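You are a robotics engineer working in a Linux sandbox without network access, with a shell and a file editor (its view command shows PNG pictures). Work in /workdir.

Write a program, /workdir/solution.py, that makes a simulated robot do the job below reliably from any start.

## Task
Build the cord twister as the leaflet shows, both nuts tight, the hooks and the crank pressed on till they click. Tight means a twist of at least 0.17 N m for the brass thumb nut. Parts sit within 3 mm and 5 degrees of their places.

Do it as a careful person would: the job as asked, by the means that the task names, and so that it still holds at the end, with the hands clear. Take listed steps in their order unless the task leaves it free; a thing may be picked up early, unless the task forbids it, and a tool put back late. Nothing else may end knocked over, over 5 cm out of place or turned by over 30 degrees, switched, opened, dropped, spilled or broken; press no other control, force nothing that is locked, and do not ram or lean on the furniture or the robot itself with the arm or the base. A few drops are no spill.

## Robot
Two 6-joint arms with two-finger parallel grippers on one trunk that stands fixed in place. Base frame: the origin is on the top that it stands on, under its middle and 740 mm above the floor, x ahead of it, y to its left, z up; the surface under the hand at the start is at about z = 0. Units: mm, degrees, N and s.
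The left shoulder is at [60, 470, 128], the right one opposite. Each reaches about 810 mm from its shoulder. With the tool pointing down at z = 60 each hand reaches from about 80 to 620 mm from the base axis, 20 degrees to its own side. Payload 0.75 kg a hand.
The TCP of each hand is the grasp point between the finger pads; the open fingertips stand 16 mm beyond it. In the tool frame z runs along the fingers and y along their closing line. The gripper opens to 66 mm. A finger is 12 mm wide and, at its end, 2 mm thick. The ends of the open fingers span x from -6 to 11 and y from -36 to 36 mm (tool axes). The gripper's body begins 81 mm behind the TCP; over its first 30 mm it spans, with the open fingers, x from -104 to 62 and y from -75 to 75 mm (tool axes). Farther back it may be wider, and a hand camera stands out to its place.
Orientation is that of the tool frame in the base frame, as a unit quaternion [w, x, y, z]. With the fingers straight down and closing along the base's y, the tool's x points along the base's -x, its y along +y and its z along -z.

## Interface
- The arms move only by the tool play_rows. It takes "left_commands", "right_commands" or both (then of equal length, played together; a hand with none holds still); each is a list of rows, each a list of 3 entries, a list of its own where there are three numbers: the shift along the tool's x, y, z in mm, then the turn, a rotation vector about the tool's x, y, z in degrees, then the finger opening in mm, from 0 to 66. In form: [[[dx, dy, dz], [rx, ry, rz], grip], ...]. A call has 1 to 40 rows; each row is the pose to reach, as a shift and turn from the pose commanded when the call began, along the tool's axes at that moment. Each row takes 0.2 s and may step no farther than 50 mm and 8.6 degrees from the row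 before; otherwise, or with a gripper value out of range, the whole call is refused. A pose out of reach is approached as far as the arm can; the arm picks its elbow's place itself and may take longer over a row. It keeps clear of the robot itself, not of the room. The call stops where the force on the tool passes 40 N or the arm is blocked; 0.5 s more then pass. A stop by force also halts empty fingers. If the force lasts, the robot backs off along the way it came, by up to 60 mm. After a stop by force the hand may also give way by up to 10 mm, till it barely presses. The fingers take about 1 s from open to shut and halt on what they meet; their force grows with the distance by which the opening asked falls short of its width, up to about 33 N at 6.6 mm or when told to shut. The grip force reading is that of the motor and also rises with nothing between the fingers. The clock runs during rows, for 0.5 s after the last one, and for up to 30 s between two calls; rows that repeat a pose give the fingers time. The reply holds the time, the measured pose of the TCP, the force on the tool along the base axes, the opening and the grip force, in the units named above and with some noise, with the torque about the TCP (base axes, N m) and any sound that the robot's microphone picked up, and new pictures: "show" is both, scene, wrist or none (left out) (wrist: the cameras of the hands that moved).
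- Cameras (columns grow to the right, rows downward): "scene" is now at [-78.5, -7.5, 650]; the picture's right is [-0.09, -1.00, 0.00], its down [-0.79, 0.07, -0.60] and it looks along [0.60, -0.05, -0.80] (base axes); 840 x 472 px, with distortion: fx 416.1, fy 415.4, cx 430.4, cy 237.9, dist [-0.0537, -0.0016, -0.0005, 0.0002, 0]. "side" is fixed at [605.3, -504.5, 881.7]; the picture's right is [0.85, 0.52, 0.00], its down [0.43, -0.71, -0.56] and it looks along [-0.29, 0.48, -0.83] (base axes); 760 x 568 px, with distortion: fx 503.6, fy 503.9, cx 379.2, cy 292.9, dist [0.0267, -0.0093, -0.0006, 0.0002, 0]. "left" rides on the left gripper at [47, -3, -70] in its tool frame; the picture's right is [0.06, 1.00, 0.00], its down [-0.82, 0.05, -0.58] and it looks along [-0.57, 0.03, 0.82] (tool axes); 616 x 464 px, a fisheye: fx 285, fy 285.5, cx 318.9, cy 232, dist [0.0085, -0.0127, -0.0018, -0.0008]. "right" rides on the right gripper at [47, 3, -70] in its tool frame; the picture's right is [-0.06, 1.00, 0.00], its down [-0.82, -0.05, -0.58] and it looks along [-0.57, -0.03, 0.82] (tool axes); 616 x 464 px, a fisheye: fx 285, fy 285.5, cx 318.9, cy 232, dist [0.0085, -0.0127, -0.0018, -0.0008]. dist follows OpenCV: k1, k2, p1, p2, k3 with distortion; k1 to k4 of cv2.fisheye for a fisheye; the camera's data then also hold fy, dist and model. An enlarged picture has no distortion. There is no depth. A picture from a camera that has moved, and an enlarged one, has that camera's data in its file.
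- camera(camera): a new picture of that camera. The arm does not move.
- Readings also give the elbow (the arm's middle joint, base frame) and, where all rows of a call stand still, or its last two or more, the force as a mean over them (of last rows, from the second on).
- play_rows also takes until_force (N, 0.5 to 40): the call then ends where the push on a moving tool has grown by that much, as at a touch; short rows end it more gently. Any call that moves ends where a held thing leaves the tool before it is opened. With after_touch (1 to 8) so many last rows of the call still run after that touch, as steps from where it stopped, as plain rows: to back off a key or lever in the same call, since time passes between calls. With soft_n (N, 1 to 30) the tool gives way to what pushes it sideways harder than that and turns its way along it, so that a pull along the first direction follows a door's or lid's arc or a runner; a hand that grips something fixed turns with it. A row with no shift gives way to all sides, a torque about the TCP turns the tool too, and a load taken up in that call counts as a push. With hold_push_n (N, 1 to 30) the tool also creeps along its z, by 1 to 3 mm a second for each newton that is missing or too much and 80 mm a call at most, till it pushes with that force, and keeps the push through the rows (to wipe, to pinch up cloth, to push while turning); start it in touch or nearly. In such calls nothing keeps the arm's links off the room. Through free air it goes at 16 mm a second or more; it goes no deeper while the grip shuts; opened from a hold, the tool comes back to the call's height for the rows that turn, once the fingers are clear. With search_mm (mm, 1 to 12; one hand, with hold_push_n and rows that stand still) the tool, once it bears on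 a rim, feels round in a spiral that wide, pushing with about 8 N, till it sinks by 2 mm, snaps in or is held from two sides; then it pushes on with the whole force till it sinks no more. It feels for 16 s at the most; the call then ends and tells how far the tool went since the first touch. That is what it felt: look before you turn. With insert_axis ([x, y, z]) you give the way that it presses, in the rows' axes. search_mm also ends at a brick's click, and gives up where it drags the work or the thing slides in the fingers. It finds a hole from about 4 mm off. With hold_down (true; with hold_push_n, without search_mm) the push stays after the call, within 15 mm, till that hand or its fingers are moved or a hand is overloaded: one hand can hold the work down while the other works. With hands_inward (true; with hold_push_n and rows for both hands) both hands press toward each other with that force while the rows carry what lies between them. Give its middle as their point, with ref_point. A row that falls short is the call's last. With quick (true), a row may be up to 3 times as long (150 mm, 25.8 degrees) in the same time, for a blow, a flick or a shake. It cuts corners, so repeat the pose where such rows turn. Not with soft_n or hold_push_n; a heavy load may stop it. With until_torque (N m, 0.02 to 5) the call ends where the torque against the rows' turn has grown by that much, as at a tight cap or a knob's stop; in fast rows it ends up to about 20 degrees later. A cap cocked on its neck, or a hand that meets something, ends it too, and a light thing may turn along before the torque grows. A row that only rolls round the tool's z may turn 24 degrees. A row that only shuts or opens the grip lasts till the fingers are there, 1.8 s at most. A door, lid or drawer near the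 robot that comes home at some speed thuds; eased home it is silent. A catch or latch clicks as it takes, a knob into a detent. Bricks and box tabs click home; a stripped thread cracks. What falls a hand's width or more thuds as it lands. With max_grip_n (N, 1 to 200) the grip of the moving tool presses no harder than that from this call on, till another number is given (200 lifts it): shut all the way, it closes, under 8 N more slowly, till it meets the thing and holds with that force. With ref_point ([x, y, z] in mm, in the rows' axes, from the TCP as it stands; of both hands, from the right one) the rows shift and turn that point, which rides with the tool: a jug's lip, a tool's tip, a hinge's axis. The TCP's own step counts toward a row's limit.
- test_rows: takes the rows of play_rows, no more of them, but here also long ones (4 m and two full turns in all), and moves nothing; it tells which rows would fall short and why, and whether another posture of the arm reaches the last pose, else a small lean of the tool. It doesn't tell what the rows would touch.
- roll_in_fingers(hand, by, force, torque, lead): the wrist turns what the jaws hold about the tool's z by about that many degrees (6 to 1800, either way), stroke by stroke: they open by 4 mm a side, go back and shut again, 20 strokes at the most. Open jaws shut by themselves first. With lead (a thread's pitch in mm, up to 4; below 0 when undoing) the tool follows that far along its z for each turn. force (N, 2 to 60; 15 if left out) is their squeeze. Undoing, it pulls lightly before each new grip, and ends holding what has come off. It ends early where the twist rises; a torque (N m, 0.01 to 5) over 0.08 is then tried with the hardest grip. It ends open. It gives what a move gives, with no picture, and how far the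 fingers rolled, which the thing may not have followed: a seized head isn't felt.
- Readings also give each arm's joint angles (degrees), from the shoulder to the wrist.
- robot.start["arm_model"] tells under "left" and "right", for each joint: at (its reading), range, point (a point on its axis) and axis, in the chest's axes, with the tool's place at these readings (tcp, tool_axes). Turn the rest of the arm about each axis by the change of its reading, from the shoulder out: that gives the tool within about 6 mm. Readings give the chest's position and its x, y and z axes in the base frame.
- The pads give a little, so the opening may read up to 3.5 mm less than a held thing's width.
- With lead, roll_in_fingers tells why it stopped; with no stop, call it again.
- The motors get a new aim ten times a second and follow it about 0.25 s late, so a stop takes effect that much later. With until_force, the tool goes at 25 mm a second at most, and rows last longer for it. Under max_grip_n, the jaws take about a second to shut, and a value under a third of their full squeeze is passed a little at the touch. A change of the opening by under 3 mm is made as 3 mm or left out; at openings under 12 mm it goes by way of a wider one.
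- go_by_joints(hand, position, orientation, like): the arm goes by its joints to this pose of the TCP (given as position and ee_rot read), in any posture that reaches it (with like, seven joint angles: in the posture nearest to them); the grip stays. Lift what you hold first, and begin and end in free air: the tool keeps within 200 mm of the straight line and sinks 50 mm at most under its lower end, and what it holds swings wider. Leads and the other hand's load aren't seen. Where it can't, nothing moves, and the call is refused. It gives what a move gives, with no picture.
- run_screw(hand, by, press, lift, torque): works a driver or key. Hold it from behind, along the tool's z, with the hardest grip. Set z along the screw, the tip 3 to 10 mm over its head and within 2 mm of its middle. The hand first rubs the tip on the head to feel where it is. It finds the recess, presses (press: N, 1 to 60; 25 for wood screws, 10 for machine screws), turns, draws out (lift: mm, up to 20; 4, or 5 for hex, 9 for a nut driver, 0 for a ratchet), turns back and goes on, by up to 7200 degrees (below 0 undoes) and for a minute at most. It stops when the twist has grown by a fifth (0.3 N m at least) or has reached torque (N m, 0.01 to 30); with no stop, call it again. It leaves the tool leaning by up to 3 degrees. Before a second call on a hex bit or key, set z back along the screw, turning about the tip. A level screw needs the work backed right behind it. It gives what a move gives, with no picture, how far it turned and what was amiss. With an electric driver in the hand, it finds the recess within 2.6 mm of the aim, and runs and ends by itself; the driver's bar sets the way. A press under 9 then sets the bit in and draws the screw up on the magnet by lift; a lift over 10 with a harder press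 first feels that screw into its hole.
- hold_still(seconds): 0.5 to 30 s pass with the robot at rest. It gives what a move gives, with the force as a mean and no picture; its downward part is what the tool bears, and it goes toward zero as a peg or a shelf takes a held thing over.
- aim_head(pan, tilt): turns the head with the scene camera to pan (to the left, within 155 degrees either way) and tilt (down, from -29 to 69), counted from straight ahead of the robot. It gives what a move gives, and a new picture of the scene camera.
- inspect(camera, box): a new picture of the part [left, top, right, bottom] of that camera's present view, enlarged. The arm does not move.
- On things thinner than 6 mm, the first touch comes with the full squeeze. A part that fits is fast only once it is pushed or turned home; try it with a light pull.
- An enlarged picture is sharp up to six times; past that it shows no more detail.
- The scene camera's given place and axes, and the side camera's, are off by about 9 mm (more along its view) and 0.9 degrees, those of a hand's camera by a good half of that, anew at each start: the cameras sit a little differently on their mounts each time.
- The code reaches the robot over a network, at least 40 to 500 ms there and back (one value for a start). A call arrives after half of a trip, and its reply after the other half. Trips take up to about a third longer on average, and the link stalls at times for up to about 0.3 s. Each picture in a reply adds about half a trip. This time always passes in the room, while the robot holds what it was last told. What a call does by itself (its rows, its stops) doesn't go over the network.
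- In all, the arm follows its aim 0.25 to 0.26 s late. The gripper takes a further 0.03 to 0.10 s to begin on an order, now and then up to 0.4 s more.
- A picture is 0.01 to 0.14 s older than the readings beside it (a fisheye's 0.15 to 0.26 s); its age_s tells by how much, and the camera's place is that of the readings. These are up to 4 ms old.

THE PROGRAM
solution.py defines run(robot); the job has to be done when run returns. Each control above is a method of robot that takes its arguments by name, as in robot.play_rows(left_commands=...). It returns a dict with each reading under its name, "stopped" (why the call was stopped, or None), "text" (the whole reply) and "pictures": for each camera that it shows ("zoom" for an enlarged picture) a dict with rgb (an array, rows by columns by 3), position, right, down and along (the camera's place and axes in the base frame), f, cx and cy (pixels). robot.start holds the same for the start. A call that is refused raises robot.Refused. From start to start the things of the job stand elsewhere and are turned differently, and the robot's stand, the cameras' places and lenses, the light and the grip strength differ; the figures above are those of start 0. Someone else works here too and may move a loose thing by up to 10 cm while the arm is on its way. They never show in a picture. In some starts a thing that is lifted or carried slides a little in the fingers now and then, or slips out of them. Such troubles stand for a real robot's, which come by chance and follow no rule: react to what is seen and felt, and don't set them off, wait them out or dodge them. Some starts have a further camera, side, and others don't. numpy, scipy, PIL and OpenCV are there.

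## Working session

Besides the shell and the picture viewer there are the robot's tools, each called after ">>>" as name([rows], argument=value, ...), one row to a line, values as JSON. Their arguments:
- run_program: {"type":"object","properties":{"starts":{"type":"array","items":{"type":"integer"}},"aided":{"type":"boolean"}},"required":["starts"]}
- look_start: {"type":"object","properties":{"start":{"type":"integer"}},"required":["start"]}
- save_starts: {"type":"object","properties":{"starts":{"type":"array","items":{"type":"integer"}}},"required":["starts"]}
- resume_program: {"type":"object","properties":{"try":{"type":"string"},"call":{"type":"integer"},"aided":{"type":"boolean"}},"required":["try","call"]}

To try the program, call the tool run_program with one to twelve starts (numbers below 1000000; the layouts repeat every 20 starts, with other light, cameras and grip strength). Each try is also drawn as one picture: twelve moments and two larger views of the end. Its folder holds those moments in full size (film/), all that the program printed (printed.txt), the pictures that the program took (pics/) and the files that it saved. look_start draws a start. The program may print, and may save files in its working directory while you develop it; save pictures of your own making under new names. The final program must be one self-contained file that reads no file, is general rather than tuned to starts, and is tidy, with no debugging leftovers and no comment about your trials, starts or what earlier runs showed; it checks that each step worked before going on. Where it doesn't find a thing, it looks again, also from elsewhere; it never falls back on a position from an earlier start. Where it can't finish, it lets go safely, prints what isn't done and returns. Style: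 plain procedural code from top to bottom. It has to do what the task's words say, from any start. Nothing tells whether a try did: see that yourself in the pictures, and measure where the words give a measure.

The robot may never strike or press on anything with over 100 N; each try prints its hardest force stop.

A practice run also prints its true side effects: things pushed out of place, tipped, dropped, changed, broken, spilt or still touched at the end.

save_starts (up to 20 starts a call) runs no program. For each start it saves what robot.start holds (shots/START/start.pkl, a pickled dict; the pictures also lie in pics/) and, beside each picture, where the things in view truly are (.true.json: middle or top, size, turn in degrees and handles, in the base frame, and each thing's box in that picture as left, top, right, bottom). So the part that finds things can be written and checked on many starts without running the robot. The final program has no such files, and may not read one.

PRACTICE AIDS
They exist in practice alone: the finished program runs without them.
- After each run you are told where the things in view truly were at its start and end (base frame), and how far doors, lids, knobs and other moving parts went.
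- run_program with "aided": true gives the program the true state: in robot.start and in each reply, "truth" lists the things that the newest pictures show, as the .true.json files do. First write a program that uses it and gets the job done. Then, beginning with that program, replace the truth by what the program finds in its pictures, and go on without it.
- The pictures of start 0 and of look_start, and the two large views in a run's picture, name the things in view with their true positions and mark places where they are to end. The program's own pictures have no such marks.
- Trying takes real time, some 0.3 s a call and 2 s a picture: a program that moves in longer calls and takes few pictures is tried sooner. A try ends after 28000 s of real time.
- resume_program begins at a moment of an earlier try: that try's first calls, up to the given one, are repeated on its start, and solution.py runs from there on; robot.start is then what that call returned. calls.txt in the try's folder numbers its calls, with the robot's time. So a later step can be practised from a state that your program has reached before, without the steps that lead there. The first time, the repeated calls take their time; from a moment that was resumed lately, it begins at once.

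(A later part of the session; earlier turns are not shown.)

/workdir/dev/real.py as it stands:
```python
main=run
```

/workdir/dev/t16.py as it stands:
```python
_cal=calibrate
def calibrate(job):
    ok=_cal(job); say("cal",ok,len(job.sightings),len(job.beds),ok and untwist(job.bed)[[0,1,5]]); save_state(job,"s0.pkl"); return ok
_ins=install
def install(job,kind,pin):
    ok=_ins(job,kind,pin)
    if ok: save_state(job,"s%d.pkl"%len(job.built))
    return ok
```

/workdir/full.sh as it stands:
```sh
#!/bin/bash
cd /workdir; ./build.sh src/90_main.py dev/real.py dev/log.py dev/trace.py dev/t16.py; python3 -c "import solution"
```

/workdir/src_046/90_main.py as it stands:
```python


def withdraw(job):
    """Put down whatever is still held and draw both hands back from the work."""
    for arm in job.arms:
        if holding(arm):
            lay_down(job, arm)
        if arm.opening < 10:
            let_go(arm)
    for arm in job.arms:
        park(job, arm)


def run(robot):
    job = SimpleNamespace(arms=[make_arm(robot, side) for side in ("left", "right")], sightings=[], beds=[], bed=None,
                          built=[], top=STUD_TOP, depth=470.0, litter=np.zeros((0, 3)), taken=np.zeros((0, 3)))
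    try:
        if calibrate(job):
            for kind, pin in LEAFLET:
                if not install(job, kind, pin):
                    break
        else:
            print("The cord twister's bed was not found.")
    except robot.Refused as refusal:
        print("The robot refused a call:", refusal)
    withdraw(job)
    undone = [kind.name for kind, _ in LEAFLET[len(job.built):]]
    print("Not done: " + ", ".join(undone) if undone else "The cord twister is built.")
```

>>> run_program(starts=[44,46,47,49,54,58,59,93,101,112], aided=true)

```text
start 44: the program ran to its end; ended at 2237 s after 1013 calls; force stops 0; side effects: none; picture: runs/052_start44/film.png
truly, at the start (base frame, mm): cord twister bed middle [316.0, 38.0, 26.0], turned 172.0 degrees; plain white gear middle [382.0, 186.0, 12.0], turned -95.0 degrees; plain white gear middle [332.0, 211.0, 12.0], turned -7.0 degrees; orange hook gear middle [345.0, 403.0, 21.0], turned -89.0 degrees; orange hook gear middle [434.0, 187.0, 23.0], turned -164.0 degrees; orange hook gear middle [519.0, 410.0, 17.0], turned 89.0 degrees; large black gear middle [333.0, 287.0, 23.0], turned -30.0 degrees; cover plate middle [365.0, -385.0, 17.0], turned 0.0 degrees; brass thumb nut middle [460.0, -290.0, 13.0], turned -90.0 degrees; brass thumb nut middle [463.0, -181.0, 7.0], turned -155.0 degrees; red hook middle [316.0, -307.0, 14.0], turned 76.0 degrees; red hook middle [417.0, -313.0, 14.0], turned 93.0 degrees; red hook middle [373.0, -288.0, 14.0], turned -61.0 degrees; black crank middle [176.0, -225.0, 8.0], turned -157.0 degrees; parts board middle [365.0, 275.0, 7.0], turned -90.0 degrees; leaflet middle [627.0, 78.0, 133.0], turned -91.0 degrees
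truly, at the end (base frame, mm): cord twister bed middle [316.0, 42.0, 26.0], turned 172.0 degrees; plain white gear middle [300.0, 45.0, 24.0], turned -113.0 degrees; plain white gear middle [360.0, 36.0, 24.0], turned 7.0 degrees; orange hook gear middle [372.0, 8.0, 35.0], turned 112.0 degrees; orange hook gear middle [379.0, 60.0, 35.0], turned 138.0 degrees; orange hook gear middle [330.0, 40.0, 35.0], turned 52.0 degrees; large black gear middle [263.0, 51.0, 35.0], turned -70.0 degrees; cover plate middle [313.0, 44.0, 34.0], turned 172.0 degrees; brass thumb nut middle [421.0, 27.0, 44.0], turned -130.0 degrees; brass thumb nut middle [203.0, 59.0, 44.0], turned 160.0 degrees; red hook middle [379.0, 60.0, 60.0], turned 34.0 degrees; red hook middle [372.0, 7.0, 60.0], turned -63.0 degrees; red hook middle [330.0, 40.0, 60.0], turned 104.0 degrees; black crank middle [268.0, 37.0, 60.0], turned -69.0 degrees; yellow t-shirt middle [362.0, 591.0, 32.0], its own corners (two of the hem, then the upper outer ends) [[441.0, 596.0, 1.0], [369.0, 587.0, 1.0], [312.0, 689.0, 1.0], [417.0, 514.0, 1.0]], the middle of its top edge [278.0, 614.0, 5.0], 20% lying open; parts board middle [365.0, -315.0, 10.0], turned -90.0 degrees
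The cord twister is built.

start 46: the program ran to its end; ended at 914 s after 604 calls; force stops 0; side effects: none; picture: runs/052_start46/film.png
truly, at the start (base frame, mm): cord twister bed middle [313.0, 45.0, 26.0], turned -158.0 degrees; plain white gear middle [418.0, 310.0, 12.0], turned 147.0 degrees; plain white gear middle [383.0, 230.0, 12.0], turned -144.0 degrees; orange hook gear middle [304.0, 304.0, 23.0], turned 132.0 degrees; orange hook gear middle [443.0, 230.0, 23.0], turned -92.0 degrees; orange hook gear middle [465.0, 378.0, 23.0], turned 37.0 degrees; large black gear middle [301.0, 410.0, 23.0], turned -63.0 degrees; cover plate middle [352.0, -342.0, 17.0], turned 0.0 degrees; brass thumb nut middle [323.0, -272.0, 13.0], turned 171.0 degrees; brass thumb nut middle [503.0, -221.0, 9.0], turned -95.0 degrees; red hook middle [445.0, -150.0, 8.0], turned 15.0 degrees; red hook middle [433.0, -196.0, 14.0], turned -30.0 degrees; red hook middle [514.0, -291.0, 8.0], turned -46.0 degrees; black crank middle [225.0, -221.0, 16.0], turned -135.0 degrees; parts board middle [352.0, -272.0, 10.0], turned -90.0 degrees; parts board middle [360.0, 308.0, 7.0], turned -92.0 degrees
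truly, at the end (base frame, mm): cord twister bed middle [313.0, 45.0, 26.0], turned -158.0 degrees; plain white gear middle [354.0, 61.0, 24.0], turned 157.0 degrees; plain white gear middle [383.0, 230.0, 12.0], turned -144.0 degrees; orange hook gear middle [304.0, 304.0, 23.0], turned 132.0 degrees; orange hook gear middle [443.0, 230.0, 23.0], turned -92.0 degrees; orange hook gear middle [465.0, 378.0, 23.0], turned 37.0 degrees; large black gear middle [301.0, 410.0, 23.0], turned -63.0 degrees; cover plate middle [352.0, -342.0, 17.0], turned 0.0 degrees; brass thumb nut middle [323.0, -272.0, 13.0], turned 171.0 degrees; brass thumb nut middle [503.0, -221.0, 9.0], turned -95.0 degrees; red hook middle [445.0, -150.0, 8.0], turned 15.0 degrees; red hook middle [433.0, -196.0, 14.0], turned -30.0 degrees; red hook middle [514.0, -291.0, 8.0], turned -46.0 degrees; black crank middle [225.0, -221.0, 16.0], turned -135.0 degrees; parts board middle [360.0, 308.0, 7.0], turned -92.0 degrees; yellow t-shirt middle [362.0, 641.0, 32.0], its own corners (two of the hem, then the upper outer ends) [[441.0, 646.0, 1.0], [369.0, 637.0, 1.0], [312.0, 739.0, 1.0], [417.0, 564.0, 1.0]], the middle of its top edge [278.0, 664.0, 5.0], 20% lying open
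Not done: white gear, orange gear, orange gear, orange gear, black gear, cover plate, thumb nut, thumb nut, hook, hook, hook, crank

start 47: the program ran to its end; ended at 2071 s after 1011 calls; force stops 0; side effects: none; picture: runs/052_start47/film.png
truly, at the start (base frame, mm): cord twister bed middle [290.0, -37.0, 26.0], turned -18.0 degrees; plain white gear middle [400.0, 275.0, 12.0], turned -90.0 degrees; plain white gear middle [265.0, 149.0, 10.0], turned -110.0 degrees; orange hook gear middle [250.0, 386.0, 23.0], turned 153.0 degrees; orange hook gear middle [438.0, 412.0, 20.0], turned 22.0 degrees; orange hook gear middle [257.0, 255.0, 23.0], turned 55.0 degrees; large black gear middle [365.0, 151.0, 22.0], turned -21.0 degrees; cover plate middle [315.0, -385.0, 17.0], turned 0.0 degrees; brass thumb nut middle [410.0, -213.0, 13.0], turned 114.0 degrees; brass thumb nut middle [273.0, -200.0, 13.0], turned -45.0 degrees; red hook middle [339.0, -298.0, 14.0], turned 143.0 degrees; red hook middle [251.0, -248.0, 14.0], turned -172.0 degrees; red hook middle [353.0, -220.0, 14.0], turned 134.0 degrees; black crank middle [214.0, -309.0, 14.0], turned -112.0 degrees; parts board middle [315.0, 275.0, 7.0], turned -90.0 degrees; leaflet middle [575.0, -39.0, 133.0], turned -91.0 degrees
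truly, at the end (base frame, mm): cord twister bed middle [287.0, -43.0, 26.0], turned -18.0 degrees; plain white gear middle [244.0, -29.0, 24.0], turned -99.0 degrees; plain white gear middle [302.0, -48.0, 24.0], turned -64.0 degrees; orange hook gear middle [239.0, 1.0, 35.0], turned 76.0 degrees; orange hook gear middle [222.0, -49.0, 35.0], turned -38.0 degrees; orange hook gear middle [274.0, -38.0, 35.0], turned 105.0 degrees; large black gear middle [338.0, -60.0, 35.0], turned 2.0 degrees; cover plate middle [292.0, -44.0, 34.0], turned -18.0 degrees; brass thumb nut middle [395.0, -79.0, 44.0], turned 54.0 degrees; brass thumb nut middle [187.0, -10.0, 44.0], turned -15.0 degrees; red hook middle [239.0, 1.0, 60.0], turned 41.0 degrees; red hook middle [222.0, -49.0, 60.0], turned -129.0 degrees; red hook middle [274.0, -39.0, 60.0], turned -112.0 degrees; black crank middle [330.0, -72.0, 60.0], turned -124.0 degrees; yellow t-shirt middle [312.0, 591.0, 32.0], its own corners (two of the hem, then the upper outer ends) [[391.0, 595.0, 1.0], [319.0, 587.0, 1.0], [262.0, 689.0, 1.0], [367.0, 514.0, 1.0]], the middle of its top edge [228.0, 614.0, 5.0], 20% lying open; parts board middle [315.0, -315.0, 10.0], turned -90.0 degrees
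The cord twister is built.

start 49: the program ran to its end; ended at 2351 s after 1162 calls; force stops 0; side effects: none; picture: runs/052_start49/film.png
truly, at the start (base frame, mm): cord twister bed middle [258.0, -30.0, 26.0], turned 30.0 degrees; plain white gear middle [251.0, 286.0, 12.0], turned 5.0 degrees; plain white gear middle [331.0, 189.0, 12.0], turned 39.0 degrees; orange hook gear middle [258.0, 218.0, 23.0], turned 86.0 degrees; orange hook gear middle [346.0, 273.0, 23.0], turned -164.0 degrees; orange hook gear middle [421.0, 252.0, 23.0], turned 98.0 degrees; large black gear middle [277.0, 355.0, 23.0], turned 23.0 degrees; cover plate middle [315.0, -385.0, 17.0], turned 0.0 degrees; brass thumb nut middle [436.0, -295.0, 13.0], turned -63.0 degrees; brass thumb nut middle [391.0, -277.0, 13.0], turned 30.0 degrees; red hook middle [276.0, -226.0, 14.0], turned -19.0 degrees; red hook middle [268.0, -450.0, 8.0], turned -87.0 degrees; red hook middle [365.0, -180.0, 8.0], turned 171.0 degrees; black crank middle [40.0, -223.0, 8.0], turned -100.0 degrees; parts board middle [307.0, 271.0, 7.0], turned -95.0 degrees; leaflet middle [570.0, -20.0, 133.0], turned -90.0 degrees
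truly, at the end (base frame, mm): cord twister bed middle [256.0, -29.0, 26.0], turned 32.0 degrees; plain white gear middle [218.0, -52.0, 24.0], turned -13.0 degrees; plain white gear middle [269.0, -20.0, 24.0], turned 51.0 degrees; orange hook gear middle [243.0, -36.0, 35.0], turned -30.0 degrees; orange hook gear middle [218.0, -82.0, 35.0], turned 152.0 degrees; orange hook gear middle [191.0, -37.0, 35.0], turned 121.0 degrees; large black gear middle [301.0, 0.0, 35.0], turned -14.0 degrees; cover plate middle [259.0, -25.0, 34.0], turned 32.0 degrees; brass thumb nut middle [166.0, -84.0, 44.0], turned -128.0 degrees; brass thumb nut middle [353.0, 31.0, 44.0], turned -10.0 degrees; red hook middle [219.0, -82.0, 60.0], turned 6.0 degrees; red hook middle [243.0, -36.0, 60.0], turned -102.0 degrees; red hook middle [191.0, -38.0, 60.0], turned -108.0 degrees; black crank middle [298.0, -14.0, 60.0], turned -106.0 degrees; yellow t-shirt middle [312.0, 591.0, 32.0], its own corners (two of the hem, then the upper outer ends) [[391.0, 595.0, 1.0], [319.0, 587.0, 1.0], [262.0, 689.0, 1.0], [367.0, 514.0, 1.0]], the middle of its top edge [228.0, 614.0, 5.0], 20% lying open; parts board middle [315.0, -315.0, 10.0], turned -90.0 degrees
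The cord twister is built.

start 54: the program ran to its end; ended at 2114 s after 1028 calls; force stops 0; side effects: none; picture: runs/052_start54/film.png
truly, at the start (base frame, mm): cord twister bed middle [278.0, 53.0, 26.0], turned -4.0 degrees; plain white gear middle [265.0, 235.0, 12.0], turned -69.0 degrees; plain white gear middle [374.0, 213.0, 12.0], turned -124.0 degrees; orange hook gear middle [342.0, 352.0, 23.0], turned 140.0 degrees; orange hook gear middle [421.0, 382.0, 23.0], turned 136.0 degrees; orange hook gear middle [299.0, 145.0, 21.0], turned 176.0 degrees; large black gear middle [257.0, 320.0, 23.0], turned 86.0 degrees; cover plate middle [315.0, -385.0, 17.0], turned 0.0 degrees; brass thumb nut middle [378.0, -185.0, 9.0], turned -113.0 degrees; brass thumb nut middle [372.0, -284.0, 13.0], turned -84.0 degrees; red hook middle [315.0, -318.0, 14.0], turned 109.0 degrees; red hook middle [434.0, -190.0, 8.0], turned 34.0 degrees; red hook middle [292.0, -218.0, 14.0], turned 50.0 degrees; black crank middle [241.0, -307.0, 14.0], turned -106.0 degrees; leaflet middle [576.0, -12.0, 133.0], turned -90.0 degrees; parts board middle [315.0, -315.0, 10.0], turned -90.0 degrees
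truly, at the end (base frame, mm): cord twister bed middle [278.0, 60.0, 26.0], turned -4.0 degrees; plain white gear middle [294.0, 59.0, 24.0], turned -170.0 degrees; orange hook gear middle [216.0, 39.0, 35.0], turned 57.0 degrees; orange hook gear middle [264.0, 61.0, 35.0], turned 116.0 degrees; orange hook gear middle [220.0, 91.0, 35.0], turned -155.0 degrees; large black gear middle [332.0, 56.0, 35.0], turned 80.0 degrees; cover plate middle [283.0, 61.0, 34.0], turned -4.0 degrees; brass thumb nut middle [392.0, 52.0, 44.0], turned -148.0 degrees; brass thumb nut middle [172.0, 68.0, 44.0], turned -117.0 degrees; red hook middle [220.0, 91.0, 60.0], turned 122.0 degrees; red hook middle [264.0, 61.0, 60.0], turned -64.0 degrees; red hook middle [216.0, 39.0, 60.0], turned 52.0 degrees; black crank middle [343.0, 48.0, 60.0], turned -35.0 degrees; yellow t-shirt middle [312.0, 591.0, 32.0], its own corners (two of the hem, then the upper outer ends) [[391.0, 595.0, 1.0], [319.0, 587.0, 1.0], [262.0, 689.0, 1.0], [367.0, 514.0, 1.0]], the middle of its top edge [228.0, 614.0, 5.0], 20% lying open; parts board middle [315.0, -315.0, 10.0], turned -90.0 degrees; parts board middle [315.0, 275.0, 7.0], turned -90.0 degrees
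The cord twister is built.

start 58: the program ran to its end; ended at 2470 s after 1135 calls; force stops 0; side effects: none; picture: runs/052_start58/film.png
truly, at the start (base frame, mm): cord twister bed middle [262.0, 29.0, 26.0], turned 11.0 degrees; plain white gear middle [332.0, 192.0, 12.0], turned -23.0 degrees; plain white gear middle [381.0, 343.0, 12.0], turned -82.0 degrees; orange hook gear middle [400.0, 415.0, 22.0], turned 67.0 degrees; orange hook gear middle [272.0, 163.0, 23.0], turned -116.0 degrees; orange hook gear middle [267.0, 238.0, 23.0], turned 74.0 degrees; large black gear middle [305.0, 358.0, 23.0], turned -87.0 degrees; cover plate middle [314.0, -398.0, 17.0], turned -1.0 degrees; brass thumb nut middle [267.0, -181.0, 7.0], turned 176.0 degrees; brass thumb nut middle [255.0, -264.0, 13.0], turned 52.0 degrees; red hook middle [337.0, -302.0, 14.0], turned 56.0 degrees; red hook middle [313.0, -226.0, 14.0], turned -39.0 degrees; red hook middle [465.0, -354.0, 8.0], turned 176.0 degrees; black crank middle [181.0, -250.0, 16.0], turned 178.0 degrees; parts board middle [309.0, 283.0, 7.0], turned -87.0 degrees; leaflet middle [570.0, -20.0, 133.0], turned -90.0 degrees
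truly, at the end (base frame, mm): cord twister bed middle [261.0, 33.0, 26.0], turned 11.0 degrees; plain white gear middle [217.0, 25.0, 24.0], turned 0.0 degrees; plain white gear middle [276.0, 36.0, 24.0], turned -60.0 degrees; orange hook gear middle [197.0, 48.0, 35.0], turned 100.0 degrees; orange hook gear middle [207.0, -4.0, 35.0], turned -169.0 degrees; orange hook gear middle [247.0, 30.0, 35.0], turned 94.0 degrees; large black gear middle [313.0, 44.0, 35.0], turned -130.0 degrees; cover plate middle [264.0, 34.0, 34.0], turned 11.0 degrees; brass thumb nut middle [157.0, 12.0, 44.0], turned 180.0 degrees; brass thumb nut middle [373.0, 56.0, 44.0], turned 62.0 degrees; red hook middle [197.0, 48.0, 60.0], turned -132.0 degrees; red hook middle [207.0, -4.0, 60.0], turned 130.0 degrees; red hook middle [247.0, 30.0, 60.0], turned -20.0 degrees; black crank middle [303.0, 54.0, 60.0], turned 136.0 degrees; yellow t-shirt middle [312.0, 591.0, 32.0], its own corners (two of the hem, then the upper outer ends) [[391.0, 595.0, 1.0], [319.0, 587.0, 1.0], [262.0, 689.0, 1.0], [367.0, 514.0, 1.0]], the middle of its top edge [228.0, 614.0, 5.0], 20% lying open; parts board middle [314.0, -327.0, 10.0], turned -90.0 degrees
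The cord twister is built.

start 59: the program ran to its end; ended at 2024 s after 1040 calls; force stops 0; side effects: none; picture: runs/052_start59/film.png
truly, at the start (base frame, mm): cord twister bed middle [317.0, 0.0, 26.0], turned 165.0 degrees; plain white gear middle [300.0, 405.0, 12.0], turned -58.0 degrees; plain white gear middle [317.0, 296.0, 12.0], turned 130.0 degrees; orange hook gear middle [467.0, 458.0, 23.0], turned -143.0 degrees; orange hook gear middle [471.0, 331.0, 23.0], turned -141.0 degrees; orange hook gear middle [381.0, 210.0, 20.0], turned -67.0 degrees; large black gear middle [377.0, 459.0, 23.0], turned 170.0 degrees; cover plate middle [367.0, -341.0, 17.0], turned 1.0 degrees; brass thumb nut middle [429.0, -133.0, 7.0], turned -36.0 degrees; brass thumb nut middle [515.0, -247.0, 9.0], turned 77.0 degrees; red hook middle [355.0, -262.0, 14.0], turned -62.0 degrees; red hook middle [476.0, -96.0, 8.0], turned 85.0 degrees; red hook middle [365.0, -139.0, 10.0], turned 177.0 degrees; black crank middle [260.0, -216.0, 14.0], turned 29.0 degrees; parts board middle [360.0, 346.0, 7.0], turned -93.0 degrees; parts board middle [366.0, -271.0, 10.0], turned -89.0 degrees
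truly, at the end (base frame, mm): cord twister bed middle [316.0, -1.0, 26.0], turned 162.0 degrees; plain white gear middle [301.0, 4.0, 24.0], turned -64.0 degrees; plain white gear middle [359.0, -15.0, 24.0], turned 87.0 degrees; orange hook gear middle [329.0, -6.0, 35.0], turned -169.0 degrees; orange hook gear middle [364.0, -45.0, 35.0], turned 159.0 degrees; orange hook gear middle [381.0, 5.0, 35.0], turned 41.0 degrees; large black gear middle [264.0, 16.0, 35.0], turned 100.0 degrees; cover plate middle [311.0, 1.0, 34.0], turned 162.0 degrees; brass thumb nut middle [207.0, 35.0, 44.0], turned -75.0 degrees; brass thumb nut middle [416.0, -35.0, 44.0], turned 32.0 degrees; red hook middle [329.0, -5.0, 60.0], turned 71.0 degrees; red hook middle [381.0, 5.0, 60.0], turned -48.0 degrees; red hook middle [364.0, -45.0, 60.0], turned 53.0 degrees; black crank middle [260.0, 2.0, 60.0], turned -109.0 degrees; parts board middle [360.0, 346.0, 7.0], turned -93.0 degrees; yellow t-shirt middle [362.0, 641.0, 32.0], its own corners (two of the hem, then the upper outer ends) [[441.0, 645.0, 1.0], [369.0, 637.0, 1.0], [313.0, 739.0, 1.0], [417.0, 564.0, 1.0]], the middle of its top edge [278.0, 664.0, 5.0], 20% lying open
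The cord twister is built.

start 93: the program ran to its end; ended at 1909 s after 994 calls; force stops 0; side effects: none; picture: runs/052_start93/film.png
truly, at the start (base frame, mm): cord twister bed middle [319.0, 39.0, 26.0], turned 76.0 degrees; plain white gear middle [438.0, 268.0, 12.0], turned -19.0 degrees; plain white gear middle [304.0, 230.0, 12.0], turned -66.0 degrees; orange hook gear middle [389.0, 362.0, 23.0], turned -13.0 degrees; orange hook gear middle [436.0, 433.0, 23.0], turned -134.0 degrees; orange hook gear middle [371.0, 458.0, 20.0], turned 170.0 degrees; large black gear middle [330.0, 391.0, 23.0], turned -94.0 degrees; cover plate middle [346.0, -348.0, 17.0], turned -3.0 degrees; brass thumb nut middle [478.0, -235.0, 13.0], turned 179.0 degrees; brass thumb nut middle [359.0, -235.0, 13.0], turned 99.0 degrees; red hook middle [403.0, -255.0, 14.0], turned 52.0 degrees; red hook middle [367.0, -190.0, 14.0], turned -131.0 degrees; red hook middle [453.0, -295.0, 14.0], turned -90.0 degrees; black crank middle [215.0, -242.0, 16.0], turned 30.0 degrees; parts board middle [365.0, 325.0, 7.0], turned -90.0 degrees; parts board middle [350.0, -278.0, 10.0], turned -93.0 degrees
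truly, at the end (base frame, mm): cord twister bed middle [314.0, 40.0, 26.0], turned 77.0 degrees; plain white gear middle [318.0, 56.0, 24.0], turned 90.0 degrees; orange hook gear middle [326.0, -24.0, 35.0], turned -41.0 degrees; orange hook gear middle [311.0, 27.0, 35.0], turned 138.0 degrees; orange hook gear middle [275.0, -12.0, 35.0], turned -103.0 degrees; large black gear middle [327.0, 93.0, 35.0], turned -120.0 degrees; cover plate middle [316.0, 45.0, 34.0], turned 77.0 degrees; brass thumb nut middle [340.0, 151.0, 44.0], turned 142.0 degrees; brass thumb nut middle [290.0, -63.0, 44.0], turned 54.0 degrees; red hook middle [275.0, -12.0, 60.0], turned -126.0 degrees; red hook middle [311.0, 27.0, 60.0], turned 46.0 degrees; red hook middle [326.0, -24.0, 60.0], turned -128.0 degrees; black crank middle [313.0, 88.0, 60.0], turned -162.0 degrees; parts board middle [365.0, 325.0, 7.0], turned -90.0 degrees; yellow t-shirt middle [362.0, 641.0, 32.0], its own corners (two of the hem, then the upper outer ends) [[441.0, 646.0, 1.0], [369.0, 637.0, 1.0], [312.0, 739.0, 1.0], [417.0, 564.0, 1.0]], the middle of its top edge [278.0, 664.0, 5.0], 20% lying open; parts board middle [350.0, -278.0, 10.0], turned -93.0 degrees
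The cord twister is built.

start 101: the program ran to its end; ended at 2176 s after 1100 calls; force stops 0; side effects: none; picture: runs/052_start101/film.png
truly, at the start (base frame, mm): cord twister bed middle [376.0, 97.0, 26.0], turned -90.0 degrees; plain white gear middle [338.0, 393.0, 12.0], turned -58.0 degrees; plain white gear middle [413.0, 354.0, 12.0], turned -169.0 degrees; orange hook gear middle [476.0, 486.0, 23.0], turned 94.0 degrees; orange hook gear middle [412.0, 473.0, 23.0], turned 140.0 degrees; orange hook gear middle [345.0, 474.0, 23.0], turned 41.0 degrees; large black gear middle [303.0, 313.0, 23.0], turned 165.0 degrees; cover plate middle [365.0, -285.0, 17.0], turned 0.0 degrees; brass thumb nut middle [377.0, -207.0, 13.0], turned -23.0 degrees; brass thumb nut middle [331.0, -128.0, 13.0], turned -99.0 degrees; red hook middle [432.0, -89.0, 8.0], turned -51.0 degrees; red hook middle [371.0, -141.0, 14.0], turned 88.0 degrees; red hook middle [366.0, -83.0, 8.0], turned 92.0 degrees; black crank middle [287.0, -85.0, 11.0], turned -29.0 degrees; parts board middle [365.0, -215.0, 10.0], turned -90.0 degrees; leaflet middle [620.0, 80.0, 133.0], turned -90.0 degrees
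truly, at the end (base frame, mm): cord twister bed middle [369.0, 97.0, 26.0], turned -90.0 degrees; plain white gear middle [370.0, 141.0, 24.0], turned -76.0 degrees; plain white gear middle [369.0, 81.0, 24.0], turned -165.0 degrees; orange hook gear middle [343.0, 157.0, 35.0], turned 60.0 degrees; orange hook gear middle [396.0, 156.0, 35.0], turned 154.0 degrees; orange hook gear middle [369.0, 111.0, 35.0], turned -30.0 degrees; large black gear middle [369.0, 43.0, 35.0], turned 129.0 degrees; cover plate middle [369.0, 91.0, 34.0], turned -90.0 degrees; brass thumb nut middle [370.0, 203.0, 44.0], turned -10.0 degrees; brass thumb nut middle [368.0, -17.0, 44.0], turned -172.0 degrees; red hook middle [343.0, 157.0, 60.0], turned 128.0 degrees; red hook middle [396.0, 156.0, 60.0], turned 151.0 degrees; red hook middle [369.0, 111.0, 60.0], turned 121.0 degrees; black crank middle [359.0, 53.0, 60.0], turned 135.0 degrees; parts board middle [365.0, 375.0, 7.0], turned -90.0 degrees; yellow t-shirt middle [362.0, 691.0, 32.0], its own corners (two of the hem, then the upper outer ends) [[441.0, 695.0, 1.0], [369.0, 687.0, 1.0], [313.0, 789.0, 1.0], [417.0, 614.0, 1.0]], the middle of its top edge [278.0, 714.0, 5.0], 20% lying open
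The cord twister is built.

start 112: the program ran to its end; ended at 2728 s after 1278 calls; force stops 0; side effects: none; picture: runs/052_start112/film.png
truly, at the start (base frame, mm): cord twister bed middle [360.0, 76.0, 26.0], turned 22.0 degrees; plain white gear middle [438.0, 214.0, 12.0], turned -8.0 degrees; plain white gear middle [470.0, 397.0, 12.0], turned 171.0 degrees; orange hook gear middle [369.0, 439.0, 23.0], turned 81.0 degrees; orange hook gear middle [313.0, 219.0, 23.0], turned -156.0 degrees; orange hook gear middle [312.0, 327.0, 23.0], turned 130.0 degrees; large black gear middle [380.0, 362.0, 23.0], turned -79.0 degrees; cover plate middle [350.0, -350.0, 17.0], turned -6.0 degrees; brass thumb nut middle [490.0, -135.0, 7.0], turned -93.0 degrees; brass thumb nut middle [331.0, -225.0, 13.0], turned -81.0 degrees; red hook middle [435.0, -262.0, 14.0], turned -82.0 degrees; red hook middle [387.0, -173.0, 14.0], turned -178.0 degrees; red hook middle [334.0, -183.0, 14.0], turned 27.0 degrees; black crank middle [252.0, -144.0, 12.0], turned 139.0 degrees; parts board middle [365.0, 325.0, 7.0], turned -90.0 degrees; parts board middle [357.0, -280.0, 10.0], turned -96.0 degrees
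truly, at the end (base frame, mm): cord twister bed middle [357.0, 82.0, 26.0], turned 21.0 degrees; plain white gear middle [372.0, 88.0, 24.0], turned -54.0 degrees; plain white gear middle [315.0, 66.0, 24.0], turned 96.0 degrees; orange hook gear middle [292.0, 86.0, 35.0], turned 20.0 degrees; orange hook gear middle [310.0, 36.0, 35.0], turned 138.0 degrees; orange hook gear middle [344.0, 77.0, 35.0], turned 169.0 degrees; large black gear middle [407.0, 102.0, 35.0], turned -97.0 degrees; cover plate middle [362.0, 85.0, 34.0], turned 21.0 degrees; brass thumb nut middle [464.0, 123.0, 44.0], turned 9.0 degrees; brass thumb nut middle [258.0, 45.0, 44.0], turned -123.0 degrees; red hook middle [292.0, 86.0, 60.0], turned 75.0 degrees; red hook middle [310.0, 36.0, 60.0], turned -143.0 degrees; red hook middle [343.0, 77.0, 60.0], turned -180.0 degrees; black crank middle [419.0, 94.0, 60.0], turned -33.0 degrees; parts board middle [364.0, 325.0, 7.0], turned -90.0 degrees; yellow t-shirt middle [362.0, 640.0, 31.0], its own corners (two of the hem, then the upper outer ends) [[441.0, 645.0, 1.0], [369.0, 637.0, 1.0], [312.0, 739.0, 1.0], [417.0, 564.0, 1.0]], the middle of its top edge [278.0, 664.0, 5.0], 20% lying open
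The cord twister is built.
```

```bash
cd /workdir && cp final_046.py solution.py; grep -vE "lag|free_spots|lower True|cut short|lift True" runs/052_start46/trace.txt | cut -c1-150 | head -48; echo ...; grep -c fit_part runs/052_start46/trace.txt; tail -n 5 runs/052_start46/trace.txt | cut -c1-150
```

```text
[70 85] cal True 17 1 [ 308.9   44.8 -158.4]
[70 85] STATE s0.pkl at call 70
[152 157]   fit_part white gear s0.00 n0 [ 169.9 -175.1   -1. ] t16 h2 | err [-212.6 -406.7   -7.2] true t0 y-144.0
[156 161]   fit_part white gear s0.00 n0 [  64.2 -132.8    4.3] t38 h33 | err [-321.1 -359.9   -2.9] true t0 y-144.0
[169 173]   fit_part white gear s0.00 n0 [75.4 93.4  4.3] t38 h33 | err [-309.9 -133.7   -2.9] true t0 y-144.0
[174 178]   fit_part white gear s0.00 n1 [347.7 -80.7   2.3] t16 h48 | err [ -36.5 -312.    -3.9] true t0 y-144.0
[178 182]   fit_part white gear s0.00 n0 [137.9 -25.3   4.3] t38 h33 | err [-247.4 -252.4   -2.9] true t0 y-144.0
[186 190]   fit_part white gear s0.00 n0 [ 281.1 -327.4    8.5] t55 h93 | err [-102.1 -552.5    0. ] true t0 y-144.0
[194 198]   fit_part white gear s0.00 n0 [ 569.6 -258.4    4.3] t38 h11 | err [ 188.9 -491.3   -2.9] true t0 y-144.0
[198 201]   fit_part white gear s0.00 n0 [ 552.1 -288.4    4.3] t38 h11 | err [ 171.4 -521.3   -2.9] true t0 y-144.0
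[206 208]   fit_part white gear s0.08 n21 [233.9 168.    5.5] t14 h40 | err [-149.9  -63.2   -0.7] true t0 y-144.0
[210 212]   fit_part white gear s0.00 n0 [162.8 176.3  10.7] t38 h44 | err [-221.5  -57.2    3.4] true t0 y-144.0
[214 217]   fit_part white gear s0.00 n0 [208.3 169.1   9.5] t38 h11 | err [-172.4  -63.8    2.3] true t0 y-144.0
[228 231]   fit_part white gear s0.00 n0 [387.2 -92.4   4.3] t38 h10 | err [   6.4 -325.3   -3. ] true t0 y-144.0
[232 234]   fit_part white gear s0.00 n0 [433.1 -88.3   2.4] t15 h28 | err [  49.6 -316.8   -3.9] true t0 y-144.0
[241 243]   fit_part white gear s0.00 n0 [ 172.5 -302.5    4.3] t38 h16 | err [-209.2 -529.1   -2.9] true t0 y-144.0
[245 248]   fit_part white gear s0.00 n0 [ 280.5 -327.6    8.8] t55 h91 | err [-102.6 -552.7    0.3] true t0 y-144.0
[250 253]   fit_part white gear s0.00 n0 [  36.7 -207.8    4.3] t38 h33 | err [-348.6 -434.9   -2.9] true t0 y-144.0
[254 256]   fit_part white gear s0.00 n0 [  65.4 -279.1    4.3] t38 h33 | err [-319.9 -506.2   -2.9] true t0 y-144.0
[263 266]   fit_part white gear s0.98 n234 [415.2 309.7   8.2] t1 h57 | err [-2.8 -0.3  2.2] true t0 y147.0
[263 266]  find white gear [415.2 309.7   8.2] t1 h57
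[263 266]  plan_way 2.8 left yaw132 pitch-0 q[ 24.  18. 107.   0.  55.  23.]
[273 276]   reach_round s0.94 n257 moved [-0.7  0.2  0.2] grip-in-hand [-0.4  0.9 -3.7] F[-1.5  1.4 -1.1]
[275 280]  pick True w32.2
[279 285]   load s0.65 n151 [-0.5  0.3 -3.4] turn [-0.1 -0.1 -0.1] [353.8  61.   64.9] t1 h67 | err [-4.3  0.1  1.9] true t1 y157.0
[284 293]   load s0.72 n167 [-0.6  0.3 -3.3] turn [ 0.1 -0.3  0.1] [351.4  60.7  37. ] t1 h67 | err [-3.7  0.8  1.9] true t0 y157.0
[288 298]   press 5 [350.5  61.7  21. ] t0 h66 F[-1.7  3.9  7. ] 
[288 298]  put_on True
[294 303]  fit_part white gear s0.95 n232 [350.6  62.   20.3] t0 h67 | err [-3.4  0.9  2.3] true t0 y157.0
[294 303] bring ==== white gear [-45.3  -0.2  20.3] t0 h-135
[294 303] STATE s1.pkl at call 294
[382 380]   fit_part white gear s0.00 n0 [ 160.1 -184.9   -1. ] t16 h3 | err [-193.4 -247.5  -19.3] true t0 y157.0
[391 391]   fit_part white gear s0.00 n0 [399.2 -70.8  -1. ] t16 h45 | err [  44.1 -133.   -19.2] true t0 y157.0
[395 394]   fit_part white gear s0.01 n1 [ 354.7 -101.    -1. ] t16 h-1 | err [   1.2 -163.7  -19.2] true t0 y157.0
[399 399]   fit_part white gear s0.00 n0 [ 193.5 -174.7    2.3] t65 h10 | err [-155.1 -234.8  -19.2] true t0 y157.0
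[403 403]   fit_part white gear s0.11 n23 [304.3 -43.3   7. ] t14 h15 | err [ -50.2 -105.7  -11.2] true t0 y157.0
[413 413]   fit_part white gear s0.12 n28 [ 292.6 -325.8   -0.8] t11 h3 | err [ -61.9 -385.8  -18.9] true t0 y157.0
[418 419]   fit_part white gear s0.00 n0 [ 534.6 -225.9    4.3] t38 h11 | err [ 182.9 -289.8  -14.9] true t0 y157.0
[439 439]   fit_part white gear s0.00 n0 [101.7  85.9   4.3] t38 h33 | err [-254.6   27.8  -14.9] true t0 y157.0
[451 450]   fit_part white gear s0.00 n0 [ 327.4 -131.3    4.3] t38 h16 | err [ -25.2 -188.8  -14.9] true t0 y157.0
[455 454]   fit_part white gear s0.00 n0 [426.6 -71.5   3.5] t37 h15 | err [  76.2 -132.   -15.7] true t0 y157.0
[470 474]   fit_part white gear s0.00 n0 [ 149.  -233.7    1.6] t16 h19 | err [-203.7 -293.5  -16.6] true t0 y157.0
[502 507]   fit_part white gear s0.00 n0 [434.5 -62.3  10.1] t38 h46 | err [  76.8 -123.8   -9.2] true t0 y157.0
[509 515]   fit_part white gear s0.00 n0 [328.7 -89.8   4.3] t38 h44 | err [ -26.7 -154.2  -15. ] true t0 y157.0
[536 538]   fit_part white gear s0.00 n0 [ 554.6 -269.7    4.3] t38 h11 | err [ 202.9 -333.6  -14.9] true t0 y157.0
[542 545]   fit_part white gear s0.00 n0 [ 604.5 -359.7    4.3] t38 h16 | err [ 254.2 -420.2  -14.9] true t0 y157.0
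[548 553]   fit_part white gear s0.00 n0 [ 530.8 -232.2    4.3] t38 h16 | err [ 180.5 -292.7  -14.9] true t0 y157.0
[553 558]   fit_part white gear s0.00 n0 [ 194.1 -428.7    2. ] t0 h-1 | err [-159.9 -489.7  -16. ] true t0 y157.0
...
45
[595 602]   fit_part white gear s0.00 n0 [ 242.5 -321.2    4.3] t38 h44 | err [-112.8 -385.6  -14.9] true t0 y157.0
[599 606]   fit_part white gear s0.10 n18 [ 246.3 -335.8    6.4] t14 h7 | err [-106.2 -396.9  -11.8] true t0 y157.0
[603 611]   fit_part white gear s0.07 n18 [ 270.1 -326.4    4.3] t10 h8 | err [ -83.7 -388.4  -13.8] true t0 y157.0
[603 611]  find white gear None
[603 611] bring ==== white gear None
```

```bash
cd /workdir && cat src/30_cam.py src/37_maps.py; grep -n "white" src/40_calib.py; ./py tmp/v.py 052_start46@76 052_start44@78 052_start47@78
```

```text
# ---------------------------------------------------------------- pictures

def given_camera_pose(picture):
    return pose(picture["position"], orthonormal([picture[k] for k in ("right", "down", "along")]))


def pixels(lens, points):
    """Pixels of points given in the camera's frame."""
    x, y, z = np.moveaxis(points @ lens.get("turn", np.eye(3)), -1, 0)
    if lens.get("model") == "fisheye":
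        radius = np.hypot(x, y) + 1e-9
        angle = np.arctan2(radius, z)
        scale = angle * np.polyval(np.r_[lens["dist"][::-1], 1], np.minimum(angle ** 2, 2.2)) / radius
    else:
        scale = 1 / np.maximum(z, 1e-3)
    return np.stack([lens["cx"] + lens["f"] * x * scale, lens["cy"] + lens.get("fy", lens["f"]) * y * scale], -1)


def rays(lens, uv):
    """Unit rays of pixels, in the camera's frame."""
    xy = (np.asarray(uv, float) - [lens["cx"], lens["cy"]]) / [lens["f"], lens.get("fy", lens["f"])]
    radius = norm(xy, axis=-1, keepdims=True) + 1e-9
    angle = np.arctan(radius)
    if lens.get("model") == "fisheye":
        for _ in range(6):
            angle = radius / np.polyval(np.r_[lens["dist"][::-1], 1], np.minimum(angle ** 2, 2.2))
    return np.concatenate([xy * np.sin(angle) / radius, np.cos(angle)], -1) @ lens.get("turn", np.eye(3)).T


def sample(image, uv):
    uv = np.asarray(uv, np.float32)
    grid = uv if uv.ndim == 3 else uv[:, None]
    values = cv2.remap(image, grid[..., 0], grid[..., 1], cv2.INTER_LINEAR, borderMode=cv2.BORDER_REPLICATE)
    return values if uv.ndim == 3 else values[:, 0]


# ---------------------------------------------------------------- the table seen from above

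def level_grid(low, high, height, cell):
    """Points of a level rectangle; rows run along x."""
    xs, ys = np.meshgrid(np.arange(low[0], high[0], cell), np.arange(low[1], high[1], cell), indexing="ij")
    return np.stack([xs, ys, np.full(xs.shape, height)], -1)


def from_above(view, name, grid):
    """A channel at the points of a grid, and how sharply the view shows each of them (0: not at all)."""
    camera = camera_pose(view)
    local = apply(inv(camera), grid)
    uv = pixels(view.lens, local)
    sharpness = (sample(free_mask(view), uv) > 0) * (camera[2, 3] / norm(local, axis=-1)) ** 3 * 300 / camera[2, 3]
    return sample(channel(view, name), uv), sharpness


def covered(view, pieces, grid):
    """The points of a grid that the view shows in line with any of these pieces."""
    back, mask = inv(camera_pose(view)), np.zeros(view.rgb.shape[:2], np.uint8)
    for piece in pieces:
        cv2.fillConvexPoly(mask, cv2.convexHull(pixels(view.lens, apply(back, piece)).astype(np.int32)), 1)
    return sample(mask, pixels(view.lens, apply(back, grid)))


def clutter(view, grid):
    """How clearly the view shows the edge of something at each point of a grid."""
    colours = cv2.GaussianBlur(from_above(view, "any", grid)[0], (0, 0), 1.0)
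    return ramp(norm(np.gradient(colours, axis=(0, 1)), axis=(0, 3)), 0.03, 0.1)


def correlate(image, kernel):
    return cv2.filter2D(image.astype(np.float32), -1, kernel.astype(np.float32), borderType=cv2.BORDER_CONSTANT)


def annulus(inner, outer, cell):
    """A kernel that takes the mean over a ring, and the angles of its cells."""
    x, y = np.meshgrid(*[np.arange(-(outer // cell) - 1, outer // cell + 2) * cell] * 2, indexing="ij")
    radius = np.hypot(x, y)
    inside = ramp(radius, outer + cell / 2, outer - cell / 2) * ramp(radius, inner - cell / 2, inner + cell / 2)
    return inside / inside.sum(), np.arctan2(y, x)


def likeness(view, kind, grid):
    """How much each point of a grid looks like the middle of a part: a spot of its colour, or a ring of teeth."""
    cell = grid[1, 0, 0] - grid[0, 0, 0]
    paint, sharpness = from_above(view, kind.paint, grid)
    spot = correlate(paint * (sharpness > 0), annulus(-1, kind.spot, cell)[0])
    if kind is not WHITE_GEAR:
        return spot - 1.5 * correlate(paint, annulus(kind.spot + 8, kind.spot + 14, cell)[0])
    colours = from_above(view, "any", grid)[0]
    band, angles = annulus(12.8, 17, cell)
    waves = sum(correlate(colours, band * wave(12 * angles)) ** 2 for wave in (np.cos, np.sin)).sum(2)
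    variance = (correlate(colours ** 2, band) - correlate(colours, band) ** 2).sum(2)
    whole = correlate(sharpness > 0, band) > 0.97
    return whole * ramp(spot, 0.3, 0.7) * np.sqrt(5 * waves / (np.abs(variance) + 0.01))


def match_flat(view, shape, grid):
    """The level pose at which a flat shape's edges best lie on the view's, and the share of them that do."""
    cell = grid[1, 0, 0] - grid[0, 0, 0]
    colours, sharpness = from_above(view, "any", grid)
    dx, dy = np.gradient(cv2.GaussianBlur(colours, (0, 0), 1.0), axis=(0, 1))
    direction = ((dx + 1j * dy) ** 2).sum(2) / ((dx ** 2 + dy ** 2).sum(2) + 0.003)
    direction *= cv2.erode(sharpness, np.ones((5, 5))) > 0
    edges = [outline(pieces, [], [], EZ * 5000, 1.0) for pieces, name in shape if name]
    points, tangents = ((np.vstack(column)[:, :2] @ [1, 1j]) for column in zip(*edges))
    half = int(np.abs(points).max() / cell) + 2
    best = (-np.inf, None)
    for yaw in range(0, 360, 3):
        turn, kernel = np.exp(1j * np.radians(yaw)), np.zeros((2 * half + 1, 2 * half + 1), complex)
        cells = np.round(points * turn / cell) + half * (1 + 1j)
        np.add.at(kernel, (cells.real.astype(int), cells.imag.astype(int)), -(tangents * turn) ** 2 / len(points))
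        score = correlate(direction.real, kernel.real) + correlate(direction.imag, kernel.imag)
        where = np.unravel_index(score.argmax(), score.shape)
        best = max(best, (score[where], flat_pose(*grid[where][:2], 0, yaw)), key=lambda option: option[0])
    return best[1], best[0]


def match_area(evidence, grid, pieces, yaws):
    """The level pose at which pieces best cover the evidence (+1 for, -1 against), and the share covered."""
    cell = grid[1, 0, 0] - grid[0, 0, 0]
    half = int(max(norm(p[:, :2], axis=1).max() for p in pieces) / cell) + 4
    best = (-np.inf, None)
    for yaw in yaws:
        inside = np.zeros((2 * half + 1, 2 * half + 1), np.uint8)
        for piece in pieces:
            corners = (piece @ rot(EZ * yaw).T)[:, 1::-1] / cell + half
            cv2.fillConvexPoly(inside, cv2.convexHull(corners.round().astype(np.int32)), 1)
        kernel = 2.0 * inside - cv2.dilate(inside, np.ones((7, 7)))
        score = correlate(evidence, kernel) / np.abs(kernel).sum()
        where = np.unravel_index(score.argmax(), score.shape)
        if score[where] > best[0]:
            best = (score[where], flat_pose(*grid[where][:2], 0, yaw))
    return best[1], best[0]
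10:def measure_white(arm, view):
14:    arm.white = np.median(grey / grey.mean(1, keepdims=True), 0) if len(grey) > 200 else np.ones(3)
35:def whitener(information, noise):
46:    weights = [whitener(s.fit.information, (0.3, 0.3, 0.3, 0.12, 0.12, 0.12)) for s in job.sightings]
47:    finger_weights = [whitener(arm.fingers.information, FINGER_NOISE) for arm in job.arms]
104:        measure_white(arm, views[-3])
```

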